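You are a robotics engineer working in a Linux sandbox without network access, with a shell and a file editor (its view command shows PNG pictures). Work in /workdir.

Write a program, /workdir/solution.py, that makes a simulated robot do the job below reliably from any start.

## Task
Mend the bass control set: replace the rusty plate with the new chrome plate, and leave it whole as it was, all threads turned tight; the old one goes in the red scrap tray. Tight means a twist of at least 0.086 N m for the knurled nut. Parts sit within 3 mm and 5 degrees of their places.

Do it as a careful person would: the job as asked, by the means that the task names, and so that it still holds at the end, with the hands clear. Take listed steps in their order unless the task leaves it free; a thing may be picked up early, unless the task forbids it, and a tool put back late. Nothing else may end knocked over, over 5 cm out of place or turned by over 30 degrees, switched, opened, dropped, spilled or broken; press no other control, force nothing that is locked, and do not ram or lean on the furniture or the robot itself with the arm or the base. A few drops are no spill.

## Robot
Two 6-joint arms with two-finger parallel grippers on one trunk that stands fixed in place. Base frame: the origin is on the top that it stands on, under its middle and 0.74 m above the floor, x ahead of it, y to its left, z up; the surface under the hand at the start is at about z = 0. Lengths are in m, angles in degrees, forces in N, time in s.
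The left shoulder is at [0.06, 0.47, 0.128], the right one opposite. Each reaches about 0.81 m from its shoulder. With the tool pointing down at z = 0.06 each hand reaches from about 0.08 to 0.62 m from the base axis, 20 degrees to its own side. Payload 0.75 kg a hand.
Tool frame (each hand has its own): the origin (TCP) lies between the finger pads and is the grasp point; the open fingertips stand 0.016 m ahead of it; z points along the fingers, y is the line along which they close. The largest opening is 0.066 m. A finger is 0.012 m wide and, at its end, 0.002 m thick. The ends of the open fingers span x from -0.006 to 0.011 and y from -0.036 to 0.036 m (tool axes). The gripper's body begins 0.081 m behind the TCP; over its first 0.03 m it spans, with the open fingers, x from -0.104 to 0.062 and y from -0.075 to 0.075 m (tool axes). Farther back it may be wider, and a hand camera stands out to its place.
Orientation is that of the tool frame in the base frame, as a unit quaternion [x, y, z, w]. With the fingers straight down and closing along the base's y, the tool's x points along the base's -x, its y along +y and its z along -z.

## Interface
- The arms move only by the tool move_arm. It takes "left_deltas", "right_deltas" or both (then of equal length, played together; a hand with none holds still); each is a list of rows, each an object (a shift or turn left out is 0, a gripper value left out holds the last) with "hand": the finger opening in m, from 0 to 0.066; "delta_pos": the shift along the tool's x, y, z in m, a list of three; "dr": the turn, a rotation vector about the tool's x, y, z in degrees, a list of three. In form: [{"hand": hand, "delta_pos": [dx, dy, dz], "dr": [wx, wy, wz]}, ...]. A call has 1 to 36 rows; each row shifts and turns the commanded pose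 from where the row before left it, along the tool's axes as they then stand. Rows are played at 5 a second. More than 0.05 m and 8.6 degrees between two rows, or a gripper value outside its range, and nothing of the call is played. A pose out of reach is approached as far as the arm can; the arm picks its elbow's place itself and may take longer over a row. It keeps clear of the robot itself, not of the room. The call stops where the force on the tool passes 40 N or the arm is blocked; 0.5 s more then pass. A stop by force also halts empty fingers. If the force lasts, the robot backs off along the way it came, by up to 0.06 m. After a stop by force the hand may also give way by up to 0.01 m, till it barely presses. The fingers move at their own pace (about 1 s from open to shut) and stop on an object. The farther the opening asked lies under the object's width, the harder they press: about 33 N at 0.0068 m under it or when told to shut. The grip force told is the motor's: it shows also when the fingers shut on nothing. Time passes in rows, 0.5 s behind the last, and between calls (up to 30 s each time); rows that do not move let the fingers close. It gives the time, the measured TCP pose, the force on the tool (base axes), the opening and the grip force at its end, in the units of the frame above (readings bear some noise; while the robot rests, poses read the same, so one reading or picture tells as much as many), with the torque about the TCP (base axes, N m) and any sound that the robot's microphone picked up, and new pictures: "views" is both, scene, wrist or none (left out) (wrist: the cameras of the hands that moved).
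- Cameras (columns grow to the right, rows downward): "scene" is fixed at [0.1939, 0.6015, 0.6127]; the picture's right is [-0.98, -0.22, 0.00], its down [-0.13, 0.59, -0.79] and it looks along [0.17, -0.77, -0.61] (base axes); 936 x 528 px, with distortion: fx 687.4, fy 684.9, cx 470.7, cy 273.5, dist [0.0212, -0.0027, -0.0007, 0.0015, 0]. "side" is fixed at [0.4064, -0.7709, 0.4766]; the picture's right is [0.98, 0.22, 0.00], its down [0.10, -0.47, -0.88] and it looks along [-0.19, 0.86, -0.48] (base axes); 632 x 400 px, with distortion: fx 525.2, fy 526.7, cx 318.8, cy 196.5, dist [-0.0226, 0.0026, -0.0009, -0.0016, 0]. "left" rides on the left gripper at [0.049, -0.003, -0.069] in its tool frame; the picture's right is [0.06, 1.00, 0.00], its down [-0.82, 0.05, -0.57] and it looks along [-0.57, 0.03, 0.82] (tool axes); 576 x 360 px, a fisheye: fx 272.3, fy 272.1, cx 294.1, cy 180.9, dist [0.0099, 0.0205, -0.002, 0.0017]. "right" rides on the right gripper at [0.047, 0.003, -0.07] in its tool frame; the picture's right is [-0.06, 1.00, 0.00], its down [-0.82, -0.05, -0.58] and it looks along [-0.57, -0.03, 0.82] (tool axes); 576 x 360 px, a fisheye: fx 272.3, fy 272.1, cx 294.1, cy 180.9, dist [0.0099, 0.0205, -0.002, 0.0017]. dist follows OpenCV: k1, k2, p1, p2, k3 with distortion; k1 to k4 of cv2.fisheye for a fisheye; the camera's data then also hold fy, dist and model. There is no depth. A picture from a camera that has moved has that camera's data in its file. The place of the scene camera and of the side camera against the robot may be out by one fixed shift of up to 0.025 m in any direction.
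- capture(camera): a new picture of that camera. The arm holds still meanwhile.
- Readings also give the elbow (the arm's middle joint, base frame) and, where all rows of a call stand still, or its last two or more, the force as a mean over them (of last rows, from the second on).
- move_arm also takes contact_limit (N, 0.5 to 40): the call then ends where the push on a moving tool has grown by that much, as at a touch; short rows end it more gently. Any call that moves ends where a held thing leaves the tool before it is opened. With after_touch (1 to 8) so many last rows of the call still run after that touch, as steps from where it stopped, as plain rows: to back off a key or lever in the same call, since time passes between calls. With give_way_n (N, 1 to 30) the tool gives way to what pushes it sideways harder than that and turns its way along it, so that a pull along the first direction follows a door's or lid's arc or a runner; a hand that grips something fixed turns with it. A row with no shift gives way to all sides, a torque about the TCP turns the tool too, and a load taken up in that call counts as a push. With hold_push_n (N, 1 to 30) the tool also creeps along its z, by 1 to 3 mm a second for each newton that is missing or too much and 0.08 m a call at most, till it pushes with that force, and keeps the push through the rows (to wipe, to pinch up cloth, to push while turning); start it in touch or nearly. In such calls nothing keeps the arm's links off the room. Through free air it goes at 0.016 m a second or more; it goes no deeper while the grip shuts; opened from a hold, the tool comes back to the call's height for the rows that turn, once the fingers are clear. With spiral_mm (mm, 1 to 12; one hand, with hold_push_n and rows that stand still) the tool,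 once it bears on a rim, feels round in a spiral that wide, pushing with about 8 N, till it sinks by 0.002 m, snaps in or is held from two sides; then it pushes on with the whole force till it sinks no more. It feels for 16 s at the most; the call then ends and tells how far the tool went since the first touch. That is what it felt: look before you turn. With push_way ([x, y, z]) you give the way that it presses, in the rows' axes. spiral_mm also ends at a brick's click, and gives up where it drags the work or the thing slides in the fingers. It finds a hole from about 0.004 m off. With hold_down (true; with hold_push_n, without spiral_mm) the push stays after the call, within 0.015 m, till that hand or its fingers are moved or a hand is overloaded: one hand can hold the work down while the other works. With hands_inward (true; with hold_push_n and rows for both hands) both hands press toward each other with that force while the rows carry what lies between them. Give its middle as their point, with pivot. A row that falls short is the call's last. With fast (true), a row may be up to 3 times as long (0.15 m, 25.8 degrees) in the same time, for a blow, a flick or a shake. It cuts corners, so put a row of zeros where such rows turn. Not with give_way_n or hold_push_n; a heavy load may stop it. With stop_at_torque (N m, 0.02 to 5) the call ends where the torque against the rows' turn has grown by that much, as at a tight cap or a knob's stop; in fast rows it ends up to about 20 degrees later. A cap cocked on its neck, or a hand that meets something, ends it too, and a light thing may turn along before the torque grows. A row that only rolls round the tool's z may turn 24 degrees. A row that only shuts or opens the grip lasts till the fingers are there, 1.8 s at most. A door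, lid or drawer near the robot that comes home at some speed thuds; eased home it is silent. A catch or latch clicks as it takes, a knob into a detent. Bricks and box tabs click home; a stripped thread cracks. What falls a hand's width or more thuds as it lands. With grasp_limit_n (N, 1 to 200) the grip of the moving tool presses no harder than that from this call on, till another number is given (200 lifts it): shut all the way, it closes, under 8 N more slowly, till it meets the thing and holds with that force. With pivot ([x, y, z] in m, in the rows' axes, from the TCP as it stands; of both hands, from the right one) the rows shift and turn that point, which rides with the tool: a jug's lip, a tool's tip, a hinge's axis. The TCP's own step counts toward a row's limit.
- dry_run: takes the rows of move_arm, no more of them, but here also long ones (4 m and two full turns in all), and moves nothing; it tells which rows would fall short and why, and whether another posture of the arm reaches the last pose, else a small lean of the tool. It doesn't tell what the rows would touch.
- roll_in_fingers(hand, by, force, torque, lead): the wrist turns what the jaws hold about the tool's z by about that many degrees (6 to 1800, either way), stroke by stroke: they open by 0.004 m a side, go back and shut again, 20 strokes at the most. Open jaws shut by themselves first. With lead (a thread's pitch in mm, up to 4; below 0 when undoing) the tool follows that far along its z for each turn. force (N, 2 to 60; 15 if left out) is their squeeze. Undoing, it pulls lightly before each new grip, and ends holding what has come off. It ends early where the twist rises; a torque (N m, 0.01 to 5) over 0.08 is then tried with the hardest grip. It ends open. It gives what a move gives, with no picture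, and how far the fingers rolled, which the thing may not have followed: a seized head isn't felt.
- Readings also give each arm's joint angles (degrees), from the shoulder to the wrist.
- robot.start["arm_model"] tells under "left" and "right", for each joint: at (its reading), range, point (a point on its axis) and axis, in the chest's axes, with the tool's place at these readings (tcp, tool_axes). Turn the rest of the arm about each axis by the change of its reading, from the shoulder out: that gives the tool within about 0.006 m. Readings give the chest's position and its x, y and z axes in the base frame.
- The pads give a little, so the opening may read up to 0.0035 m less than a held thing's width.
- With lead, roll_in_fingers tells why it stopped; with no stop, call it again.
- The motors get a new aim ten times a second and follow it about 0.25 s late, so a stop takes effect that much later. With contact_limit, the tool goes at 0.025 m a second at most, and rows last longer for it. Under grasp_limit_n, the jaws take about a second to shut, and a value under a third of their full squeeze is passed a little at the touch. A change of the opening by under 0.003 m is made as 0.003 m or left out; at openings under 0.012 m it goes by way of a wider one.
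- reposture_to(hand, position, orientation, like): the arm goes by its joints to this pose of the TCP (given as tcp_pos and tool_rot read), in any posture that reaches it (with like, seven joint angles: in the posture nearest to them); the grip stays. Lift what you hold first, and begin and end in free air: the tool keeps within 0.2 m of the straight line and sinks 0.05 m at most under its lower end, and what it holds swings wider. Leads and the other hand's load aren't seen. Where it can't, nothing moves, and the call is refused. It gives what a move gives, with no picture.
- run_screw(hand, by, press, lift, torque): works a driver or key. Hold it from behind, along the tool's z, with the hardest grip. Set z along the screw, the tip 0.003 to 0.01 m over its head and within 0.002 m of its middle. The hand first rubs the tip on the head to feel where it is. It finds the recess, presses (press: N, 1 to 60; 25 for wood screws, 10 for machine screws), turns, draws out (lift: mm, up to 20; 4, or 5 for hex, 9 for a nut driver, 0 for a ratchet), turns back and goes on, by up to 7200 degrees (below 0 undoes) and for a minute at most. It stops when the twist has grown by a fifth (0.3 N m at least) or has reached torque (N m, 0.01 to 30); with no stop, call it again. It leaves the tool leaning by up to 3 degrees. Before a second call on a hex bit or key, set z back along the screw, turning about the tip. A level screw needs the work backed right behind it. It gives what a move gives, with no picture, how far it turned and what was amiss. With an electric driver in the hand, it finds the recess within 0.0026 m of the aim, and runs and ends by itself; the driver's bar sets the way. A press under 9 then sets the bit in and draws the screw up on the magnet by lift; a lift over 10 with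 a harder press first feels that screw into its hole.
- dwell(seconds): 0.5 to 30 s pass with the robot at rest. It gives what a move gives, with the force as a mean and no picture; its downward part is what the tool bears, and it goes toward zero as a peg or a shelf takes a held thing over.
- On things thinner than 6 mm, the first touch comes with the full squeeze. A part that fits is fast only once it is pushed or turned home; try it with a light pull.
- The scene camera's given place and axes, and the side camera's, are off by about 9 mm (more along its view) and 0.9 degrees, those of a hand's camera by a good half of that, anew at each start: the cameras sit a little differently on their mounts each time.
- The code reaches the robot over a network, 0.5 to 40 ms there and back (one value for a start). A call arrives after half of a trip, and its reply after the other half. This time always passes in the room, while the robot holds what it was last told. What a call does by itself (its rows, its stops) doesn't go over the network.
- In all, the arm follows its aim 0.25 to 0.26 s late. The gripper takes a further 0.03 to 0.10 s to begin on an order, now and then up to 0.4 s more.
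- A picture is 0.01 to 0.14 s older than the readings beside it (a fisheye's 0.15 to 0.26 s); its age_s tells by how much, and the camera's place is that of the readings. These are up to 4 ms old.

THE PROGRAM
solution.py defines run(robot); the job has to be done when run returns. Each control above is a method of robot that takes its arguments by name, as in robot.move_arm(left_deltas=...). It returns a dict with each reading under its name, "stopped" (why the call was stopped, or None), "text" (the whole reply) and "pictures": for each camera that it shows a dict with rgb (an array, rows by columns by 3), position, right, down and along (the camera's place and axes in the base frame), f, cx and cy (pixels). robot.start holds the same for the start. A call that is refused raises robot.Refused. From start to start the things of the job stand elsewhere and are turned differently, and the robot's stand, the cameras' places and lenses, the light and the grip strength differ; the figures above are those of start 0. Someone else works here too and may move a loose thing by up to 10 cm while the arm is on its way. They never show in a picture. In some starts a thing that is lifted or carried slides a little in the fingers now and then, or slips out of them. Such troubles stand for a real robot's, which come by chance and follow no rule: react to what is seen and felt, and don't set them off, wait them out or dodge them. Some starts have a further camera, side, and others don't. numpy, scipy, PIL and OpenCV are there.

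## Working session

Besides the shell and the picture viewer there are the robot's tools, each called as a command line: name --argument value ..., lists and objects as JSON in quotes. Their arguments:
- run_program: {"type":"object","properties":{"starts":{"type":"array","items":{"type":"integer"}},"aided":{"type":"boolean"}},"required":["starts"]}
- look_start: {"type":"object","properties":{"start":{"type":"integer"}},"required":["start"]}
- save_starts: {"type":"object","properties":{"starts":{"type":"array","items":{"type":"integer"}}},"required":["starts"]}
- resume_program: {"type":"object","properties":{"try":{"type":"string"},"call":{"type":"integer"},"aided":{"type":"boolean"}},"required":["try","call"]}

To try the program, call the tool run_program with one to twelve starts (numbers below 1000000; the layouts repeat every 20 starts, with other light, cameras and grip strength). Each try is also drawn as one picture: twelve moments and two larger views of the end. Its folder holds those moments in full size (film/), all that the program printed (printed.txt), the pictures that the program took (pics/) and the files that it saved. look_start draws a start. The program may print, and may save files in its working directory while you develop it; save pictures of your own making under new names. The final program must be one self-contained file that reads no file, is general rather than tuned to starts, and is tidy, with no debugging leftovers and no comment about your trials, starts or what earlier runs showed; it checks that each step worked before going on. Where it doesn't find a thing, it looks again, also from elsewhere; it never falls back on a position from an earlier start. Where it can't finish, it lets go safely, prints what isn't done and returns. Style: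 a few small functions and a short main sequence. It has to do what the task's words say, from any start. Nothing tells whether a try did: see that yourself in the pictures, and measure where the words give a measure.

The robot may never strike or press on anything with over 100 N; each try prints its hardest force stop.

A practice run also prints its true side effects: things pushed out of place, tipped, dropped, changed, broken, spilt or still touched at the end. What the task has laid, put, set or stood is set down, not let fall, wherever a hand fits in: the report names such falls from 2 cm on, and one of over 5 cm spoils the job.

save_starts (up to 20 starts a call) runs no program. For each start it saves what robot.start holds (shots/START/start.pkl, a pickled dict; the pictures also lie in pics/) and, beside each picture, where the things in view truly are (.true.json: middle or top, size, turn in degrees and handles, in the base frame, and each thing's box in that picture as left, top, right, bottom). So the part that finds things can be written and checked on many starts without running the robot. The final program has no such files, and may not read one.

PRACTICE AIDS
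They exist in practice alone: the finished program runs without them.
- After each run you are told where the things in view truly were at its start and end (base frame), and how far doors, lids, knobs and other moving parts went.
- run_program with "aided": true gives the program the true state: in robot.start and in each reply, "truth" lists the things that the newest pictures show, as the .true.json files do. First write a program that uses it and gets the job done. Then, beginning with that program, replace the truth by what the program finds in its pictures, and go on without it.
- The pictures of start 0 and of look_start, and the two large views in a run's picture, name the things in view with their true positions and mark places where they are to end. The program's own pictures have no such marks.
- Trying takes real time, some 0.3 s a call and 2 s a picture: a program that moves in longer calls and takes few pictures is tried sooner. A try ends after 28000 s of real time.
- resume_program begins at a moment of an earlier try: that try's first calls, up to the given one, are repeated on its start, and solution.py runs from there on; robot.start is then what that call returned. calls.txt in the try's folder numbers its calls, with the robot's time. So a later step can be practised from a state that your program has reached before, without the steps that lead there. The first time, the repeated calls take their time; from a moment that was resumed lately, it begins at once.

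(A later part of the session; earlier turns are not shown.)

run_program --starts '[2,5,6,8,10,11,14,16]' --aided true

```text
start 2: the program ran to its end; ended at 2626 s after 2880 calls; force stops 0; side effects: none; picture: runs/046_start2/film.png
truly, at the start (base frame, m): chrome plate middle [0.242, 0.136, 0.019], turned -10.0 degrees; knurled nut middle [0.366, 0.112, 0.039], turned -90.0 degrees; dome knob middle [0.366, 0.112, 0.053], turned -90.0 degrees; knurled nut middle [0.366, 0.06, 0.039], turned -90.0 degrees; dome knob middle [0.366, 0.06, 0.053], turned -90.0 degrees; knurled nut middle [0.366, 0.008, 0.039], turned -90.0 degrees; dome knob middle [0.366, 0.008, 0.053], turned -90.0 degrees; rusty plate middle [0.366, 0.06, 0.035], turned -90.0 degrees; red scrap tray top [0.34, -0.152, 0.004], turned -96.0 degrees; plate rest middle [0.242, 0.136, 0.009], turned -100.0 degrees; scrap tray middle [0.34, -0.152, 0.014], turned -96.0 degrees; leaflet middle [0.588, 0.034, 0.133], turned -89.0 degrees; keeper bar middle [0.351, -0.38, 0.018], turned -90.0 degrees; ferrite bar middle [0.296, -0.38, 0.018], turned -90.0 degrees; keeper bar middle [0.406, -0.38, 0.018], turned -90.0 degrees; ribbed board middle [0.351, -0.38, 0.007], turned -90.0 degrees
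truly, at the end (base frame, m): chrome plate middle [0.366, 0.061, 0.035], turned -90.0 degrees; knurled nut middle [0.366, 0.112, 0.039], turned 68.0 degrees; dome knob middle [0.366, 0.112, 0.053], turned -92.0 degrees; knurled nut middle [0.366, 0.06, 0.039], turned 115.0 degrees; dome knob middle [0.366, 0.06, 0.053], turned -91.0 degrees; knurled nut middle [0.366, 0.008, 0.039], turned -26.0 degrees; dome knob middle [0.366, 0.008, 0.053], turned -96.0 degrees; rusty plate middle [0.347, -0.155, 0.005], turned 171.0 degrees; red scrap tray top [0.343, -0.154, 0.004], turned -96.0 degrees; ferrite bar middle [0.296, -0.38, 0.018], turned -90.0 degrees; keeper bar middle [0.351, -0.38, 0.018], turned -90.0 degrees; ribbed board middle [0.351, -0.38, 0.007], turned -90.0 degrees; keeper bar middle [0.406, -0.38, 0.018], turned -90.0 degrees; pickup base middle [0.291, -0.56, 0.023], turned -90.0 degrees; plate rest middle [0.242, 0.137, 0.009], turned -100.0 degrees; pickup shell middle [0.411, -0.56, 0.011], turned -90.0 degrees
DROP 104 knob 105 ([-7, -7, 54], 0)
DROP 804 nut 98 ([-6, -6, 44], 0)
DROP 1017 rusty plate 100 ([-2, -8, 35], 0)
DROP 1200 chrome plate 82 ([-8, -7, 19], 0)
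DROP 1276 chrome plate 79 ([-8, -6, 19], 0)
DROP 2081 nut 7 ([-6, -7, 3], 0)
DROP 2702 knob 53 ([0, -7, 9], 0)
calls 2880 real 1436

start 5: the program ran to its end; ended at 517 s after 514 calls; force stops 0; side effects: none; picture: runs/046_start5/film.png
truly, at the start (base frame, m): chrome plate middle [0.319, 0.135, 0.019], turned -33.0 degrees; knurled nut middle [0.266, 0.012, 0.039], turned -90.0 degrees; dome knob middle [0.266, 0.012, 0.053], turned -90.0 degrees; knurled nut middle [0.266, -0.04, 0.039], turned -90.0 degrees; dome knob middle [0.266, -0.04, 0.053], turned -90.0 degrees; knurled nut middle [0.266, -0.092, 0.039], turned -90.0 degrees; dome knob middle [0.266, -0.092, 0.053], turned -90.0 degrees; rusty plate middle [0.266, -0.04, 0.035], turned -90.0 degrees; red scrap tray top [0.226, -0.277, 0.004], turned -87.0 degrees; leaflet middle [0.529, -0.047, 0.133], turned -86.0 degrees; plate rest middle [0.319, 0.135, 0.009], turned -123.0 degrees; scrap tray middle [0.226, -0.277, 0.014], turned -87.0 degrees; keeper bar middle [0.306, -0.48, 0.018], turned -90.0 degrees; keeper bar middle [0.251, -0.48, 0.018], turned -90.0 degrees; ribbed board middle [0.251, -0.48, 0.007], turned -90.0 degrees; ferrite bar middle [0.196, -0.48, 0.018], turned -90.0 degrees
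truly, at the end (base frame, m): chrome plate middle [0.319, 0.135, 0.019], turned -33.0 degrees; knurled nut middle [0.266, 0.012, 0.039], turned -90.0 degrees; dome knob middle [0.266, 0.012, 0.053], turned -90.0 degrees; knurled nut middle [0.266, -0.04, 0.039], turned -90.0 degrees; dome knob middle [0.266, -0.04, 0.053], turned -90.0 degrees; knurled nut middle [0.266, -0.092, 0.039], turned -90.0 degrees; dome knob middle [0.084, -0.143, 0.01], turned -108.0 degrees; rusty plate middle [0.266, -0.04, 0.035], turned -90.0 degrees; red scrap tray top [0.226, -0.277, 0.004], turned -87.0 degrees; keeper bar middle [0.252, -0.48, 0.018], turned -90.0 degrees; keeper bar middle [0.307, -0.48, 0.018], turned -90.0 degrees; ferrite bar middle [0.201, -0.488, 0.018], turned -90.0 degrees; ribbed board middle [0.252, -0.48, 0.007], turned -90.0 degrees; scrap tray middle [0.226, -0.277, 0.014], turned -87.0 degrees; plate rest middle [0.319, 0.135, 0.009], turned -123.0 degrees; pickup base middle [0.191, -0.66, 0.023], turned -90.0 degrees
DROP 101 knob 61 ([-4, 58, 53], 0)
144 pull_knob Trouble('the knob is not between the fingers')
360 pick_up Trouble('the fingers did not get beside the knob')
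406 pick_up Trouble('the fingers did not get beside the knob')
452 pick_up Trouble('the fingers did not get beside the knob')
498 pick_up Trouble('the fingers did not get beside the knob')
GAVE UP the fingers did not get beside the knob
calls 514 real 648

start 6: the program ran to its end; ended at 3791 s after 4251 calls; force stops 0; side effects: none; picture: runs/046_start6/film.png
truly, at the start (base frame, m): chrome plate middle [0.331, 0.147, 0.019], turned -19.0 degrees; knurled nut middle [0.316, 0.012, 0.039], turned -90.0 degrees; dome knob middle [0.316, 0.012, 0.053], turned -90.0 degrees; knurled nut middle [0.316, -0.04, 0.039], turned -90.0 degrees; dome knob middle [0.316, -0.04, 0.053], turned -90.0 degrees; knurled nut middle [0.316, -0.092, 0.039], turned -90.0 degrees; dome knob middle [0.316, -0.092, 0.053], turned -90.0 degrees; rusty plate middle [0.316, -0.04, 0.035], turned -90.0 degrees; red scrap tray top [0.292, -0.256, 0.004], turned -88.0 degrees; plate rest middle [0.331, 0.147, 0.009], turned -109.0 degrees; scrap tray middle [0.292, -0.256, 0.014], turned -88.0 degrees; leaflet middle [0.598, -0.103, 0.133], turned -91.0 degrees; keeper bar middle [0.301, -0.48, 0.018], turned -90.0 degrees; ferrite bar middle [0.246, -0.48, 0.018], turned -90.0 degrees; keeper bar middle [0.356, -0.48, 0.018], turned -90.0 degrees; ribbed board middle [0.301, -0.48, 0.007], turned -90.0 degrees
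truly, at the end (base frame, m): chrome plate middle [0.316, -0.039, 0.035], turned -90.0 degrees; knurled nut middle [0.316, 0.012, 0.039], turned 5.0 degrees; dome knob middle [0.24, 0.012, 0.009], turned -90.0 degrees; knurled nut middle [0.316, -0.04, 0.039], turned 144.0 degrees; dome knob middle [0.25, -0.033, 0.009], turned 112.0 degrees; knurled nut middle [0.316, -0.092, 0.039], turned 140.0 degrees; dome knob middle [0.316, -0.092, 0.053], turned -83.0 degrees; rusty plate middle [0.296, -0.254, 0.005], turned -177.0 degrees; red scrap tray top [0.293, -0.255, 0.004], turned -88.0 degrees; ferrite bar middle [0.246, -0.48, 0.018], turned -90.0 degrees; keeper bar middle [0.301, -0.48, 0.018], turned -90.0 degrees; ribbed board middle [0.301, -0.48, 0.007], turned -90.0 degrees; keeper bar middle [0.356, -0.48, 0.018], turned -90.0 degrees; scrap tray middle [0.293, -0.255, 0.014], turned -88.0 degrees; plate rest middle [0.331, 0.148, 0.009], turned -109.0 degrees; pickup base middle [0.241, -0.66, 0.023], turned -90.0 degrees
DROP 188 knob 63 ([-1, 55, 53], 0)
233 pull_knob Trouble('the knob is not between the fingers')
DROP 624 nut 97 ([-1, 2, 44], 0)
DROP 1103 rusty plate 98 ([-1, 4, 35], 0)
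DROP 1280 chrome plate 69 ([-2, 3, 19], 0)
DROP 1353 chrome plate 22 ([-3, 3, 19], 0)
DROP 1575 nut 67 ([-3, 2, 3], 0)
DROP 2392 knob 53 ([5, 7, 9], 0)
2794 push_knob Trouble('the knob did not go over its shaft')
3083 push_knob Trouble('the knob did not go over its shaft')
3346 push_knob Trouble('the knob did not go over its shaft')
3670 push_knob Trouble('the knob did not go over its shaft')
3949 push_knob Trouble('the knob did not go over its shaft')
4212 push_knob Trouble('the knob did not go over its shaft')
GAVE UP the knob did not go over its shaft
calls 4251 real 1910

start 8: the program ran to its end; ended at 982 s after 949 calls; force stops 0; side effects: none; picture: runs/046_start8/film.png
truly, at the start (base frame, m): chrome plate middle [0.244, 0.131, 0.019], turned 15.0 degrees; knurled nut middle [0.366, 0.112, 0.039], turned -90.0 degrees; dome knob middle [0.366, 0.112, 0.053], turned -90.0 degrees; knurled nut middle [0.366, 0.06, 0.039], turned -90.0 degrees; dome knob middle [0.366, 0.06, 0.053], turned -90.0 degrees; knurled nut middle [0.366, 0.008, 0.039], turned -90.0 degrees; dome knob middle [0.366, 0.008, 0.053], turned -90.0 degrees; rusty plate middle [0.366, 0.06, 0.035], turned -90.0 degrees; red scrap tray top [0.282, -0.167, 0.004], turned -58.0 degrees; scrap tray middle [0.282, -0.167, 0.014], turned -58.0 degrees; plate rest middle [0.244, 0.131, 0.009], turned -75.0 degrees; keeper bar middle [0.351, -0.38, 0.018], turned -90.0 degrees; ferrite bar middle [0.296, -0.38, 0.018], turned -90.0 degrees; leaflet middle [0.631, 0.032, 0.133], turned -86.0 degrees; keeper bar middle [0.406, -0.38, 0.018], turned -90.0 degrees; ribbed board middle [0.351, -0.38, 0.007], turned -90.0 degrees
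truly, at the end (base frame, m): chrome plate middle [0.244, 0.131, 0.019], turned 15.0 degrees; knurled nut middle [0.323, 0.207, 0.003], turned 68.0 degrees; dome knob middle [0.366, 0.199, 0.009], turned -90.0 degrees; knurled nut middle [0.325, 0.12, 0.003], turned -107.0 degrees; dome knob middle [0.299, 0.059, 0.009], turned -91.0 degrees; knurled nut middle [0.366, 0.008, 0.039], turned -90.0 degrees; dome knob middle [0.299, 0.007, 0.009], turned -90.0 degrees; rusty plate middle [0.366, 0.06, 0.035], turned -90.0 degrees; red scrap tray top [0.282, -0.167, 0.004], turned -58.0 degrees; ferrite bar middle [0.296, -0.38, 0.018], turned -90.0 degrees; keeper bar middle [0.351, -0.38, 0.018], turned -90.0 degrees; ribbed board middle [0.351, -0.38, 0.007], turned -90.0 degrees; keeper bar middle [0.406, -0.38, 0.018], turned -90.0 degrees; pickup base middle [0.291, -0.56, 0.023], turned -90.0 degrees; scrap tray middle [0.282, -0.167, 0.014], turned -58.0 degrees; pickup shell middle [0.411, -0.56, 0.011], turned -90.0 degrees
DROP 279 knob 60 ([1, 0, 54], 0)
DROP 652 nut 96 ([2, -52, 39], 0)
717 undo_nut Trouble('the nut is not between the fingers')
786 pick_up Trouble('the fingers did not get beside the nut')
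835 pick_up Trouble('the fingers did not get beside the nut')
882 pick_up Trouble('the fingers did not get beside the nut')
930 pick_up Trouble('the fingers did not get beside the nut')
GAVE UP the fingers did not get beside the nut
calls 949 real 804

start 10: the program ran to its end; ended at 1330 s after 1352 calls; force stops 0; side effects: none; picture: runs/046_start10/film.png
truly, at the start (base frame, m): chrome plate middle [0.345, 0.151, 0.019], turned -5.0 degrees; knurled nut middle [0.366, 0.012, 0.039], turned -90.0 degrees; dome knob middle [0.366, 0.012, 0.053], turned -90.0 degrees; knurled nut middle [0.366, -0.04, 0.039], turned -90.0 degrees; dome knob middle [0.366, -0.04, 0.053], turned -90.0 degrees; knurled nut middle [0.366, -0.092, 0.039], turned -90.0 degrees; dome knob middle [0.366, -0.092, 0.053], turned -90.0 degrees; rusty plate middle [0.366, -0.04, 0.035], turned -90.0 degrees; red scrap tray top [0.294, -0.248, 0.004], turned -100.0 degrees; plate rest middle [0.345, 0.151, 0.009], turned -95.0 degrees; scrap tray middle [0.294, -0.248, 0.014], turned -100.0 degrees; leaflet middle [0.609, 0.017, 0.133], turned -84.0 degrees; ferrite bar middle [0.296, -0.48, 0.018], turned -90.0 degrees; keeper bar middle [0.351, -0.48, 0.018], turned -90.0 degrees; ribbed board middle [0.351, -0.48, 0.007], turned -90.0 degrees; keeper bar middle [0.406, -0.48, 0.018], turned -90.0 degrees
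truly, at the end (base frame, m): chrome plate middle [0.345, 0.151, 0.019], turned -5.0 degrees; knurled nut middle [0.295, 0.052, 0.003], turned -22.0 degrees; dome knob middle [0.29, 0.011, 0.009], turned -63.0 degrees; knurled nut middle [0.26, -0.058, 0.003], turned -22.0 degrees; dome knob middle [0.29, -0.034, 0.009], turned -86.0 degrees; knurled nut middle [0.297, -0.133, 0.003], turned -22.0 degrees; dome knob middle [0.288, -0.081, 0.009], turned -89.0 degrees; rusty plate middle [0.317, -0.045, 0.001], turned -90.0 degrees; red scrap tray top [0.294, -0.248, 0.004], turned -100.0 degrees; ferrite bar middle [0.296, -0.48, 0.018], turned -90.0 degrees; keeper bar middle [0.351, -0.48, 0.018], turned -90.0 degrees; ribbed board middle [0.351, -0.48, 0.007], turned -90.0 degrees; scrap tray middle [0.294, -0.248, 0.014], turned -100.0 degrees; keeper bar middle [0.406, -0.48, 0.018], turned -90.0 degrees; plate rest middle [0.345, 0.151, 0.009], turned -95.0 degrees; pickup base middle [0.291, -0.66, 0.023], turned -90.0 degrees
DROP 282 knob 97 ([-2, 5, 59], 17)
DROP 488 nut 97 ([-1, 6, 44], 0)
DROP 1031 rusty plate 100 ([-50, 5, 1], 0)
1084 lift_plate Trouble('the rusty plate is not between the fingers')
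1162 pick_up_plate Trouble('the fingers missed the rusty plate')
1220 pick_up_plate Trouble('the fingers missed the rusty plate')
1277 pick_up_plate Trouble('the fingers missed the rusty plate')
1333 pick_up_plate Trouble('the fingers missed the rusty plate')
GAVE UP the fingers missed the rusty plate
calls 1352 real 935

start 11: the program ran to its end; ended at 2555 s after 2696 calls; force stops 0; side effects: none; picture: runs/046_start11/film.png
truly, at the start (base frame, m): chrome plate middle [0.228, 0.195, 0.019], turned 38.0 degrees; knurled nut middle [0.316, 0.062, 0.039], turned -90.0 degrees; dome knob middle [0.316, 0.062, 0.053], turned -90.0 degrees; knurled nut middle [0.316, 0.01, 0.039], turned -90.0 degrees; dome knob middle [0.316, 0.01, 0.053], turned -90.0 degrees; knurled nut middle [0.316, -0.042, 0.039], turned -90.0 degrees; dome knob middle [0.316, -0.042, 0.053], turned -90.0 degrees; rusty plate middle [0.316, 0.01, 0.035], turned -90.0 degrees; red scrap tray top [0.306, -0.162, 0.004], turned -81.0 degrees; scrap tray middle [0.306, -0.162, 0.014], turned -81.0 degrees; plate rest middle [0.228, 0.195, 0.009], turned -52.0 degrees; leaflet middle [0.542, 0.091, 0.133], turned -94.0 degrees; keeper bar middle [0.301, -0.43, 0.018], turned -90.0 degrees; keeper bar middle [0.356, -0.43, 0.018], turned -90.0 degrees; ribbed board middle [0.301, -0.43, 0.007], turned -90.0 degrees; ferrite bar middle [0.246, -0.43, 0.018], turned -90.0 degrees
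truly, at the end (base frame, m): chrome plate middle [0.316, 0.01, 0.035], turned 90.0 degrees; knurled nut middle [0.316, 0.062, 0.039], turned 155.0 degrees; dome knob middle [0.316, 0.062, 0.053], turned -92.0 degrees; knurled nut middle [0.316, 0.01, 0.039], turned 25.0 degrees; dome knob middle [0.316, 0.01, 0.053], turned -82.0 degrees; knurled nut middle [0.316, -0.042, 0.039], turned 136.0 degrees; dome knob middle [0.316, -0.042, 0.053], turned -89.0 degrees; rusty plate middle [0.308, -0.159, 0.005], turned -170.0 degrees; red scrap tray top [0.306, -0.161, 0.004], turned -81.0 degrees; ferrite bar middle [0.246, -0.43, 0.018], turned -90.0 degrees; keeper bar middle [0.301, -0.43, 0.018], turned -90.0 degrees; ribbed board middle [0.301, -0.43, 0.007], turned -90.0 degrees; keeper bar middle [0.356, -0.43, 0.018], turned -90.0 degrees; plate rest middle [0.228, 0.195, 0.009], turned -52.0 degrees; pickup base middle [0.241, -0.61, 0.023], turned -90.0 degrees; scrap tray middle [0.306, -0.161, 0.014], turned -81.0 degrees
DROP 195 knob 91 ([1, 1, 54], 0)
DROP 662 nut 97 ([1, 0, 44], 0)
DROP 991 rusty plate 95 ([-2, 1, 35], 0)
DROP 1160 chrome plate 69 ([0, -1, 19], 0)
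DROP 1234 chrome plate 83 ([0, -2, 19], 0)
DROP 1676 nut 67 ([-1, -1, 3], 0)
DROP 2296 knob 54 ([-1, 3, 9], 0)
calls 2696 real 1382

start 14: the program ran to its end; ended at 2468 s after 2724 calls; force stops 0; side effects: none; picture: runs/046_start14/film.png
truly, at the start (base frame, m): chrome plate middle [0.129, 0.092, 0.019], turned -15.0 degrees; knurled nut middle [0.266, 0.062, 0.039], turned -90.0 degrees; dome knob middle [0.266, 0.062, 0.053], turned -90.0 degrees; knurled nut middle [0.266, 0.01, 0.039], turned -90.0 degrees; dome knob middle [0.266, 0.01, 0.053], turned -90.0 degrees; knurled nut middle [0.266, -0.042, 0.039], turned -90.0 degrees; dome knob middle [0.266, -0.042, 0.053], turned -90.0 degrees; rusty plate middle [0.266, 0.01, 0.035], turned -90.0 degrees; red scrap tray top [0.295, -0.193, 0.004], turned -94.0 degrees; leaflet middle [0.48, 0.091, 0.133], turned -86.0 degrees; scrap tray middle [0.295, -0.193, 0.014], turned -94.0 degrees; plate rest middle [0.129, 0.092, 0.009], turned -105.0 degrees; keeper bar middle [0.306, -0.43, 0.018], turned -90.0 degrees; keeper bar middle [0.251, -0.43, 0.018], turned -90.0 degrees; ribbed board middle [0.251, -0.43, 0.007], turned -90.0 degrees; ferrite bar middle [0.196, -0.43, 0.018], turned -90.0 degrees
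truly, at the end (base frame, m): chrome plate middle [0.266, 0.01, 0.035], turned -91.0 degrees; knurled nut middle [0.266, 0.062, 0.039], turned 156.0 degrees; dome knob middle [0.266, 0.062, 0.053], turned -110.0 degrees; knurled nut middle [0.266, 0.01, 0.039], turned 154.0 degrees; dome knob middle [0.266, 0.01, 0.053], turned -91.0 degrees; knurled nut middle [0.266, -0.042, 0.039], turned 4.0 degrees; dome knob middle [0.266, -0.042, 0.053], turned -88.0 degrees; rusty plate middle [0.298, -0.193, 0.005], turned 177.0 degrees; red scrap tray top [0.295, -0.193, 0.004], turned -93.0 degrees; keeper bar middle [0.251, -0.43, 0.018], turned -90.0 degrees; ferrite bar middle [0.196, -0.43, 0.018], turned -90.0 degrees; keeper bar middle [0.306, -0.43, 0.018], turned -90.0 degrees; ribbed board middle [0.251, -0.43, 0.007], turned -90.0 degrees; scrap tray middle [0.295, -0.193, 0.014], turned -93.0 degrees; pickup base middle [0.191, -0.61, 0.023], turned -90.0 degrees; pickup shell middle [0.311, -0.61, 0.011], turned -90.0 degrees
DROP 278 knob 60 ([-1, -6, 54], 0)
DROP 813 nut 98 ([-2, -4, 44], 0)
DROP 993 rusty plate 99 ([-2, -2, 35], 0)
DROP 1172 chrome plate 68 ([0, -7, 19], 0)
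DROP 1255 chrome plate 83 ([-2, -7, 19], 0)
DROP 1979 nut 68 ([-4, -2, 3], 0)
DROP 2587 knob 69 ([0, 0, 9], 0)
calls 2724 real 1393

start 16: the program ran to its end; ended at 4258 s after 4924 calls; force stops 0; side effects: none; picture: runs/046_start16/film.png
truly, at the start (base frame, m): chrome plate middle [0.289, 0.198, 0.019], turned 20.0 degrees; knurled nut middle [0.316, 0.012, 0.039], turned -90.0 degrees; dome knob middle [0.316, 0.012, 0.053], turned -90.0 degrees; knurled nut middle [0.316, -0.04, 0.039], turned -90.0 degrees; dome knob middle [0.316, -0.04, 0.053], turned -90.0 degrees; knurled nut middle [0.316, -0.092, 0.039], turned -90.0 degrees; dome knob middle [0.316, -0.092, 0.053], turned -90.0 degrees; rusty plate middle [0.316, -0.04, 0.035], turned -90.0 degrees; red scrap tray top [0.338, -0.219, 0.004], turned -105.0 degrees; scrap tray middle [0.338, -0.219, 0.014], turned -105.0 degrees; plate rest middle [0.289, 0.198, 0.009], turned -70.0 degrees; leaflet middle [0.589, 0.067, 0.133], turned -91.0 degrees; keeper bar middle [0.356, -0.48, 0.018], turned -90.0 degrees; keeper bar middle [0.301, -0.48, 0.018], turned -90.0 degrees; ribbed board middle [0.301, -0.48, 0.007], turned -90.0 degrees; ferrite bar middle [0.246, -0.48, 0.018], turned -90.0 degrees
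truly, at the end (base frame, m): chrome plate middle [0.316, -0.04, 0.035], turned -90.0 degrees; knurled nut middle [0.316, 0.012, 0.039], turned 141.0 degrees; dome knob middle [0.24, 0.007, 0.01], turned 1.0 degrees; knurled nut middle [0.316, -0.04, 0.039], turned 143.0 degrees; dome knob middle [0.316, -0.04, 0.053], turned -89.0 degrees; knurled nut middle [0.316, -0.092, 0.039], turned 46.0 degrees; dome knob middle [0.316, -0.092, 0.053], turned -87.0 degrees; rusty plate middle [0.339, -0.218, 0.005], turned 163.0 degrees; red scrap tray top [0.339, -0.218, 0.004], turned -105.0 degrees; ferrite bar middle [0.246, -0.48, 0.018], turned -90.0 degrees; keeper bar middle [0.301, -0.48, 0.018], turned -90.0 degrees; ribbed board middle [0.301, -0.48, 0.007], turned -90.0 degrees; keeper bar middle [0.356, -0.48, 0.018], turned -90.0 degrees; scrap tray middle [0.339, -0.218, 0.014], turned -105.0 degrees; plate rest middle [0.289, 0.198, 0.009], turned -70.0 degrees; pickup base middle [0.241, -0.66, 0.023], turned -90.0 degrees
DROP 279 knob 64 ([-72, -51, 9], 0)
326 pull_knob Trouble('the knob is not between the fingers')
446 pick_up Trouble('the fingers missed the knob')
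527 pick_up Trouble('the fingers missed the knob')
DROP 1123 nut 96 ([-3, 3, 44], 0)
DROP 1299 rusty plate 87 ([-4, 3, 35], 0)
DROP 1477 chrome plate 83 ([-6, 2, 19], 0)
DROP 1555 chrome plate 97 ([-4, 0, 19], 0)
DROP 1767 nut 54 ([0, -1, 3], 0)
DROP 2679 knob 67 ([-6, 2, 9], 0)
2952 push_knob Trouble('this grip does not bring the knob to its shaft')
3425 push_knob Trouble('the knob did not go over its shaft')
3715 push_knob Trouble('the knob did not go over its shaft')
3993 push_knob Trouble('the knob did not go over its shaft')
4306 push_knob Trouble('the knob did not go over its shaft')
4618 push_knob Trouble('the knob did not go over its shaft')
4883 push_knob Trouble('the knob did not go over its shaft')
GAVE UP the knob did not go over its shaft
calls 4924 real 2138
```

```bash
cd /workdir && ls && wc -l src/*.py && cat mk.sh && cat src/a_geom.py
```

```text
__pycache__
blk.pkl
corr.pkl
ed.py
exp
index.pkl
lg.py
mk.sh
mkindex.py
mont.py
mounts.pkl
old
pics
plot.py
runs
shots
solution.py
src
start0
stash_bare.pkl
stash_chrome.pkl
stash_down.pkl
stash_hover.pkl
stash_nut.pkl
stash_nutoff.pkl
stash_seat.pkl
t_age.py
t_axis.py
t_bias.py
t_blk0.py
t_cams.py
t_col.py
t_err.py
t_errs.py
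t_fing0.py
t_fing1.py
t_fr.py
t_fr2.py
t_fr3.py
t_gl.py
t_held.py
t_knob.py
t_knobv.py
t_kp.py
t_kscore.py
t_list.py
t_log.py
t_lvl.py
t_nut.py
t_nutv.py
t_plate.py
t_ring.py
t_rusty.py
t_search.py
t_seat.py
t_stat.py
t_sv.py
t_touch.py
t_tray.py
t_trk.py
vis0.py
  327 src/a_geom.py
   99 src/a_things.py
  279 src/b_arm.py
  197 src/c_bench.py
  458 src/d_job.py
 1360 total
#!/bin/bash
cd /workdir; cat src/*.py exp/harness.py "$@" > solution.py; python3 -m py_compile solution.py
"""Mend the bass control set: swap its rusty plate for the chrome one.

Every fine move is guided by a hand camera. The camera is first placed against the fingers that it
sees; the wooden base of the set, which is screwed to the table, then tells where the hand truly is.
"""
from collections import namedtuple
from contextlib import suppress

import cv2
import numpy as np
from scipy.ndimage import gaussian_filter, gaussian_filter1d, map_coordinates
from scipy.spatial.transform import Rotation

MM = 0.001
UP = np.array([0.0, 0.0, 1.0])
DOWN = np.diag([-1.0, 1.0, -1.0])
TIP = 0.016               # from the TCP to the fingertips
GRIP_X = 0.003            # where along the tool's x a part is held

# Sizes of the set. Heights are above the table; the base's frame has y along the row of pots.
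BASE_HALF = np.array([0.032, 0.0953])
BASE_TOP = 0.0178
SCREWS = np.array([[x, y, 0.021] for x in (-0.0222, 0.0222) for y in (-0.0855, 0.0855)])
POT_PITCH = 0.052
PLATE_HALF = np.array([0.016, 0.080])
PLATE_TOP = 0.036
THREAD_TOP = 0.041        # of a nut's foot, where its thread takes
THREAD_TURN = 2250        # degrees from there to the plate
SHAFT_TOP = 0.056
KNOB_FOOT = 0.044
KNOB_TOP = 0.062

# Edges of the finger on the +y side, from its inner face: outer ridge, tip, far side of the pad.
FINGER = MM * np.array([[[4.9, 1.97, 16], [12.56, 18.48, -22]],
                        [[4.9, 0, 16], [-4.9, 0, 16]],
                        [[-4.9, -0.05, 16], [-28.95, 6.71, -50]]])
PAD_X = 0.0037


class Trouble(Exception):
    """A step did not work."""


# ---------------------------------------------------------------- geometry

def turn(vector):
    """Rotation matrix of a rotation vector in degrees."""
    return Rotation.from_rotvec(np.asarray(vector, float), degrees=True).as_matrix()


def turn_vector(matrix):
    return Rotation.from_matrix(matrix).as_rotvec(degrees=True)


def yawed(angle):
    return turn(angle * UP)


def wrapped(angle):
    return (angle + 180) % 360 - 180


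def norm(vectors):
    return np.linalg.norm(vectors, axis=-1)


def grid(*ranges):
    return np.stack(np.meshgrid(*ranges), -1).reshape(-1, len(ranges))


class Frame:
    """A place and three axes."""

    def __init__(self, position, axes):
        self.position, self.axes = np.array(position, float), np.array(axes, float)

    @property
    def yaw(self):
        """How far its y is turned from the y of the outer frame, seen from above."""
        return np.degrees(np.arctan2(-self.axes[0, 1], self.axes[1, 1]))

    def outer(self, points):
        return np.asarray(points) @ self.axes.T + self.position

    def inner(self, points):
        return (np.asarray(points) - self.position) @ self.axes

    def __matmul__(self, other):
        return Frame(self.outer(other.position), self.axes @ other.axes)

    def inverse(self):
        return Frame(-self.position @ self.axes, self.axes.T)

    def nudged(self, change):
        """Shifted by change[:3] and turned about its own origin by change[3:], in the outer axes."""
        return Frame(self.position + change[:3], turn(change[3:]) @ self.axes)

    def beyond(self, other):
        """The change that nudges another frame to this one."""
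        return np.r_[self.position - other.position, turn_vector(self.axes @ other.axes.T)]


def raised(frame, height):
    return Frame(frame.position + height * UP, frame.axes)


def spun(frame, angle):
    """The frame turned about its own z."""
    return Frame(frame.position, frame.axes @ yawed(angle))


def levelled(frame, z):
    """The frame set flat at height z."""
    return Frame(np.r_[frame.position[:2], z], yawed(frame.yaw))


def outline(points, along, out):
    """Edge samples, each with a neighbour along the edge and one on its brighter side."""
    points = np.asarray(points, float)
    return np.stack([points, points + 1e-5 * np.asarray(along), points + 1e-5 * np.asarray(out)])


def line(start, end, out, count, span=(0.04, 0.96)):
    start, end = np.asarray(start, float), np.asarray(end, float)
    return outline(start + np.linspace(*span, count)[:, None] * (end - start), end - start, out)


def arc(centre, radius, count, middle=0.0, width=360.0, out=1):
    angles = np.radians(middle + width * ((np.arange(count) + 0.5) / count - 0.5))
    spokes = np.c_[np.cos(angles), np.sin(angles), np.zeros(count)]
    return outline(np.asarray(centre) + radius * spokes, np.cross(UP, spokes), out * spokes)


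def joined(outlines):
    return np.concatenate(outlines, axis=1)


# ---------------------------------------------------------------- pictures

def sample(image, pixels):
    return map_coordinates(image, [pixels[..., 1], pixels[..., 0]], order=1, mode="nearest")


class Picture:
    """A hand camera's picture, its colours divided by those of the table, and sorted into layers.

    tool is where the hand was, mount the camera's frame in it, held the half size of what it carried.
    """

    def __init__(self, shot, tool, mount, opening, held, tint=None):
        self.tool, self.mount, self.opening, self.held = tool, mount, opening, held
        self.focal = np.array([shot["f"], shot["fy"]])
        self.centre = np.array([shot["cx"], shot["cy"]])
        self.series = np.r_[shot["dist"][::-1], 1.0]
        rgb = shot["rgb"].astype(np.float32)
        self.size = np.array(rgb.shape[1::-1])
        some = rgb[::4, ::4].reshape(-1, 3)
        bright = some[some[:, 1] > 0.7 * np.percentile(some[:, 1], 90)]
        self.tint = np.median(bright / bright[:, 1:2], axis=0) if tint is None else tint
        rgb /= self.tint * np.median(bright[:, 1])
        self.grey = gaussian_filter(rgb[..., 1:].mean(axis=2), 0.4)
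        sharp = gaussian_filter(rgb, (0.6, 0.6, 0)) + 0.03
        self.light = np.log(sharp[..., 0] + 0.05)
        self.blue = np.clip(np.log(sharp[..., 2] / sharp[..., 0]) / 0.16, -1.5, 1.2)
        self.metal = np.clip(2.5 * self.blue - 0.5, 0, 1)
        bluer = np.float32(self.blue + 0.5 - cv2.medianBlur(np.uint8(100 * np.clip(self.blue + 0.5, 0, 2)), 91) / 100)
        peak = np.maximum(cv2.dilate(cv2.blur(bluer, (2, 2)), np.ones((15, 15))), 0.5)
        self.ring = np.clip(3 * bluer / peak - 0.65, 0, 1)
        red, green, blue = np.moveaxis(gaussian_filter(rgb, (1, 1, 0)) + 0.01, 2, 0)
        self.red = np.float32((red > 1.85 * green) & (blue > 0.88 * green) & (red > 0.2))
        self.wood = np.float32((red > 1.14 * green) & (red > 1.2 * blue) & (red > 0.14)) * (1 - self.red)
        matt = cv2.morphologyEx(green, cv2.MORPH_OPEN, cv2.getStructuringElement(cv2.MORPH_ELLIPSE, (13, 13)))
        self.rust = gaussian_filter(self.wood, 0.8)
        self.black = np.float32((matt < 0.4) & (red < 1.14 * green))
        self.table = np.float32((green > 0.35) & (abs(gaussian_filter(self.blue, 1.5) + 0.2) < 0.45))

    def project(self, points):
        """Pixels of points given in the camera's frame."""
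        radius = np.hypot(points[..., 0], points[..., 1]) + 1e-12
        angle = np.arctan2(radius, points[..., 2])
        scale = angle * np.polyval(self.series, angle ** 2) / radius
        return points[..., :2] * scale[..., None] * self.focal + self.centre

    def shows(self, pixels, margin=4):
        inside = ((pixels > margin) & (pixels < self.size - 1 - margin)).all(axis=-1)
        return inside & (norm(pixels - self.centre) < 1.07 * self.focal[0] - margin)

    def clear(self, points):
        """Which points, given in the tool's frame, neither the fingers nor their load hide."""
        eye = self.mount.position
        x, y, _ = np.moveaxis(eye + (points - eye) * (TIP - eye[2]) / np.maximum(points[..., 2:] - eye[2], 1e-3), -1, 0)
        outward = abs(y) - self.opening / 2
        behind_finger = (outward > -0.0015) & (x < np.maximum(0.011 - 0.2 * outward, -0.002))
        behind_load = (x < GRIP_X + 1.3 * self.held[1]) & (abs(y) < 1.15 * self.held[0])
        return ~behind_finger & ~behind_load


def edge_normals(pixels):
    along, out = pixels[1] - pixels[0], pixels[2] - pixels[0]
    normals = np.c_[-along[:, 1], along[:, 0]] / (norm(along)[:, None] + 1e-30)
    return normals * np.sign((normals * out).sum(axis=1))[:, None]


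def find_edges(image, pixels, normals, reach):
    """The steepest rise within reach along each normal: its pixel and its height."""
    steps = np.arange(-reach - 2, reach + 2.01, 0.25)
    profile = sample(image, pixels[:, None] + steps[:, None] * normals[:, None])
    rise = 8 * gaussian_filter1d(profile, 2.5, axis=1, order=1, mode="nearest")
    best = 8 + rise[:, 8:-8].argmax(axis=1)
    before, peak, after = (rise[np.arange(len(best)), best + k] for k in (-1, 0, 1))
    fine = np.clip(0.5 * (before - after) / (before - 2 * peak + after - 1e-9), -1, 1)
    is_peak = (peak >= before) & (peak >= after)
    return pixels + (steps[best] + 0.25 * fine)[:, None] * normals, peak * is_peak


def fit_edges(draw, detect, start, spread, reaches):
    """Fit a model's numbers so that its outline lies on the edges of a picture.

    draw(numbers) gives the outline's pixels, detect(pixels, normals, reach) the edges found there and
    which of them count; spread is how far from zero each number is expected to lie.
    Returns the numbers and which samples ended on an edge.
    """
    numbers, spread = np.array(start, float), np.asarray(spread, float)
    for reach in reaches:
        pixels = draw(numbers)
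        normals = edge_normals(pixels)
        found, good = detect(pixels[0], normals, reach)
        slopes = np.stack([((draw(numbers + step)[0] - pixels[0]) * normals).sum(axis=1)
                           for step in np.diag(1e-3 * spread)], axis=1) / 1e-3
        misses = ((found - pixels[0]) * normals).sum(axis=1)
        change = np.zeros(len(numbers))
        for scale in reach * np.array([1.0, 0.6, 0.4, 0.25, 0.25, 0.25]):
            weights = good / (1 + ((misses - slopes @ change) / scale) ** 2) ** 2 / max(0.25 * reach, 0.6) ** 2
            change = np.linalg.solve(slopes.T @ (weights[:, None] * slopes) + np.eye(len(numbers)),
                                     slopes.T @ (weights * misses) - numbers / spread)
        numbers = numbers + change * spread
    return numbers, good & (abs(misses - slopes @ change) < 0.8)


def finger_outline(opening):
    one = joined([line(*FINGER[0], (1, 1, 1), 14, (0.06, 0.8)), line(*FINGER[1], (0, -1, 0.3), 6, (0.2, 0.8)),
                  line(*FINGER[2], (-0.3, -1, 0), 18, (0.04, 0.8))]) + [PAD_X, opening / 2, 0]
    return joined([one, one * [1, -1, 1]])


def fit_mount(mount, pictures):
    """The camera's frame in the tool's, from pictures of the fingers; and the share of edges met."""
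    edges = [finger_outline(picture.opening) for picture in pictures]
    shifts = grid(*3 * [np.arange(-18, 18.1, 1.5) * MM])
    scores = 0
    for picture, edge in zip(pictures, edges):
        edge = edge[:, edge[0, :, 2] > 0]
        dark = gaussian_filter((picture.grey < 0.4).astype(float), 2.5)
        normals = edge_normals(picture.project(mount.inner(edge)))
        pixels = picture.project(mount.inner(edge[0] - shifts[:, None]))
        scores = scores + (sample(dark, pixels - 4 * normals) - sample(dark, pixels + 4 * normals)).mean(axis=1)

    def draw(change):
        return joined([picture.project(mount.nudged(change).inner(edge)) for picture, edge in zip(pictures, edges)])

    def detect(pixels, normals, reach):
        parts = zip(pictures, np.split(pixels, len(pictures)), np.split(normals, len(pictures)))
        found, rise = map(np.concatenate, zip(*(find_edges(picture.grey, p, n, reach) for picture, p, n in parts)))
        return found, (rise > 0.1) & pictures[0].shows(found)

    change, met = fit_edges(draw, detect, np.r_[shifts[scores.argmax()], 0, 0, 0], 3 * [0.008] + 3 * [0.45],
                            (16, 10, 6, 3, 2, 2))
    return mount.nudged(change), met.mean()


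def base_outline(eye):
    """What a camera at eye, in the base's frame, sees of its edges and screws; and which are screws."""
    (x, y), rims = BASE_HALF, []
    for side in (-1, 1):
        z = 0 if side * eye[0] > x else BASE_TOP
        long_edge = line([side * x, -y, z], [side * x, y, z], (side, 0, 0), 48)
        beside_label = (abs((long_edge[0, :, 1] / POT_PITCH + 0.5) % 1 - 0.5) > 0.36) | (abs(long_edge[0, :, 1]) > 0.072)
        rims.append(long_edge[:, beside_label | (side > 0)])
        z = 0 if side * eye[1] > y else BASE_TOP
        rims.append(line([-x, side * y, z], [x, side * y, z], (0, side, 0), 16, (0.07, 0.93)))
    rims = joined(rims)
    edges = joined([rims] + [arc(screw, 0.0035, 12, out=-1) for screw in SCREWS])
    sight = eye - edges[0]
    hidden = np.zeros(edges.shape[1], bool)
    for z in np.linspace(PLATE_TOP - 0.002, KNOB_TOP, 6):
        at = edges[0] + sight * ((z - edges[0, :, 2]) / sight[:, 2])[:, None]
        if z < PLATE_TOP:
            nearest, radius = np.clip(at[:, 1], -0.064, 0.064), PLATE_HALF[0]
        else:
            nearest, radius = POT_PITCH * np.clip(np.round(at[:, 1] / POT_PITCH), -1, 1), 0.010
        hidden |= np.hypot(at[:, 0], at[:, 1] - nearest) < radius + 0.0015
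    return edges[:, ~hidden], (np.arange(len(hidden)) >= rims.shape[1])[~hidden]


def fit_base(picture, base, shift, tilt):
    """Correct a picture's tool frame, which is good to about shift (m) and tilt (degrees).

    Returns the frame and how many samples met the long edges, the ends and the screws.
    """
    tool, mount = base.inverse() @ picture.tool, picture.mount
    camera = tool @ mount
    edges, screw = base_outline(camera.position)
    wide = 3 * shift + 3 * np.radians(tilt) * tool.position[2]
    start = np.zeros(6)
    if wide > 0.004:
        steps = np.linspace(-wide, wide, 25)
        shifts = grid(steps, steps, np.linspace(-2 * shift, 2 * shift, 7))
        rims = edges[:, ~screw]
        normals = edge_normals(picture.project(camera.inner(rims)))
        pixels = picture.project(camera.inner(rims[0] - shifts[:, None]))
        wood = gaussian_filter(picture.wood, 1.2)
        scores = sample(wood, pixels - 3 * normals) * np.clip(sample(picture.grey, pixels + 3 * normals), 0, 0.7)
        start[:3] = shifts[(scores * (1 - sample(wood, pixels + 3 * normals))).sum(axis=1).argmax()]

    def detect(pixels, normals, reach):
        found, rise = find_edges(picture.grey, pixels, normals, reach)
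        on_wood = sample(picture.wood, found - 2.5 * normals) > 0.5
        seen = picture.shows(found) & picture.clear(tool.nudged(change).inner(edges[0]))
        return found, (rise > 0.07) & on_wood & seen & ((reach < 5) | ~screw)

    change = start
    for reaches in ((8, 6, 4), (4, 3, 2, 2)):
        edges, screw = base_outline((tool.nudged(change) @ mount).position)
        change, met = fit_edges(lambda c: picture.project((tool.nudged(c) @ mount).inner(edges)), detect, change,
                                3 * [shift] + 3 * [tilt], reaches)
    end = abs(edges[0, :, 1]) > BASE_HALF[1] - 1e-4
    return base @ tool.nudged(change), np.array([(met & ~screw & ~end).sum(), (met & end).sum(), (met & screw).sum()])
```

```bash
cd /workdir && cat src/a_things.py
```

```text
# ---------------------------------------------------------------- loose things

# How a thing looks from above: the picture layer that it shows in, the height of that face, its half size, the
# radius of its corners, the width of the border that differs from it, its holes along y, the levels it may lie at.
Kind = namedtuple("Kind", "name layer height half corner border holes levels", defaults=((), (0,)))
BASE = Kind("control set", "wood", 0.015, BASE_HALF, 0.003, 0.015)
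TRAY = Kind("scrap tray", "red", 0.024, (0.0425, 0.105), 0.012, 0.015)
RUSTY = Kind("rusty plate", "wood", 0.002, PLATE_HALF, 0.016, 0.008, (), (0, 0.009, 0.018))
CHROME = Kind("chrome plate", "metal", 0.002, PLATE_HALF, 0.016, 0.012, (-POT_PITCH, 0, POT_PITCH), (0.018, 0.009, 0))
NUT = Kind("nut", "ring", 0.006, (0.0083, 0.0083), 0.0083, 0.004, (0,))
KNOB = Kind("knob", "black", 0.010, (0.010, 0.010), 0.010, 0.007)


def plan_view(pictures, layer, points):
    """Per point: 1 where the last picture that sees it shows the layer, -1 where not, 0 if none sees it."""
    field = 0
    for picture in pictures:
        local = picture.tool.inner(points)
        pixels = picture.project(picture.mount.inner(local))
        seen = picture.shows(pixels) & picture.clear(local)
        field = np.where(seen, 2 * sample(getattr(picture, layer), pixels) - 1, field)
    return np.float32(field)


def outside(kind, points):
    """How far points in a thing's own frame lie outside its outline, seen from above."""
    beyond = abs(points[..., :2]) - kind.half + kind.corner
    return norm(np.maximum(beyond, 0)) + np.minimum(beyond.max(axis=-1), 0) - kind.corner


def matches(pictures, kind, level, near, radius, avoid):
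    """For each turn of a thing that lies at that level: its frame where it fits the pictures best, and a score."""
    cell, face = 0.0008 if kind.half[1] < 0.02 else 0.002, level + kind.height
    reach = int((norm(kind.half) + kind.border) / cell) + 1
    steps = cell * np.arange(-reach - int(radius / cell), reach + int(radius / cell) + 1)
    points = grid(steps + near.position[0], steps + near.position[1], [face]).reshape(len(steps), -1, 3)
    field = plan_view(pictures, kind.layer, points)
    seen, least_seen = np.float32(field != 0), 0.3 if np.any(pictures[0].held) else 0.7
    pale, around = np.float32(plan_view(pictures, "metal", points) > 0), 2 * (int(0.1 / cell),)
    on_leaflet = cv2.blur(pale, around) > 0.55 * cv2.blur(seen, around)
    allowed = np.uint8((norm(points[..., :2] - near.position[:2]) <= radius) & ~on_leaflet)
    for eye in ((picture.tool @ picture.mount).position for picture in pictures):
        for point in avoid:
            behind = eye + (point - eye) * (eye[2] - face) / (eye[2] - point[2])
            cv2.circle(allowed, np.int32((behind - points[0, 0])[:2] / cell).tolist(), int(0.014 / cell), 0, -1)
    steps = cell * np.arange(-reach, reach + 1)
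    for yaw in near.yaw + (np.arange(-90, 90, 3) if kind.half[0] != kind.half[1] else np.zeros(1)):
        local = grid(steps, steps, [0]).reshape(len(steps), -1, 3) @ yawed(yaw)
        distance = outside(kind, local)
        to_hole = np.min([norm(local - [0, y, 0]) for y in kind.holes] + [np.ones_like(distance)], axis=0)
        zones = [(1, (distance < 0) & (to_hole > 0.0052)), (-1, (distance > cell) & (distance < kind.border)),
                 (-1, to_hole < 0.004)]
        shares = [(sign, zone / zone.sum()) for sign, zone in zones if zone.any()]
        means = [sign * cv2.filter2D(field, -1, share) / np.maximum(cv2.filter2D(seen, -1, share), least_seen)
                 for sign, share in shares]
        scores = np.where(allowed, (np.min(means, axis=0) + np.mean(means[:2], axis=0)) / 2, -1)
        yield Frame(points.reshape(-1, 3)[scores.argmax()] - kind.height * UP, yawed(yaw)), scores.max()


def find(pictures, kind, near, radius, avoid=()):
    """The best match of a kind within radius of a frame: the frame of its foot, and a score up to 1.

    What shows in line with one of the points to avoid does not count.
    """
    return max((match for level in kind.levels for match in matches(pictures, kind, level, near, radius, avoid)),
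               key=lambda match: match[1])


def knob_outline(eye):
    """The foot of a knob on the side of a camera at eye, and the rim of its dome on the other."""
    bearing = np.degrees(np.arctan2(eye[1], eye[0]))
    return joined([arc([0, 0, 0], 0.0098, 14, bearing, 100), arc([0, 0, 0.0135], 0.0098, 22, bearing + 180, 160)])


def nut_outline():
    return joined([arc([0, 0, 0.006], 0.0083, 24, out=-1), arc([0, 0, 0.006], 0.005, 24)])


def plate_outline(holes=(-1, 0, 1)):
    x, y = PLATE_HALF[0], PLATE_HALF[1] - PLATE_HALF[0]
    sides = [line([side * x, -y, 0.002], [side * x, y, 0.002], (-side, 0, 0), 24) for side in (-1, 1)]
    ends = [arc([0, side * y, 0.002], x, 10, 90 * side, 180, -1) for side in (-1, 1)]
    return joined(sides + ends + [arc([0, k * POT_PITCH, 0.002], 0.0048, 16) for k in holes])


def fit_outline(picture, layer, camera, thing, edges, spread, reaches=(8, 5, 3, 2, 2)):
    """Correct a thing's frame by its outline. Returns it and the share of the visible samples met."""
    def draw(change):
        pixels = picture.project(camera.inner(thing.nudged(change[:6]).outer(edges)))
        return pixels + change[6] * edge_normals(pixels)

    def detect(pixels, normals, reach):
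        found, rise = find_edges(layer, pixels, normals, reach)
        return found, (rise > 0.18) & picture.shows(found)

    change, met = fit_edges(draw, detect, np.zeros(7), np.r_[spread, 0.5], reaches)
    return thing.nudged(change[:6]), met.sum() / max(picture.shows(draw(change)[0]).sum(), 1)
```

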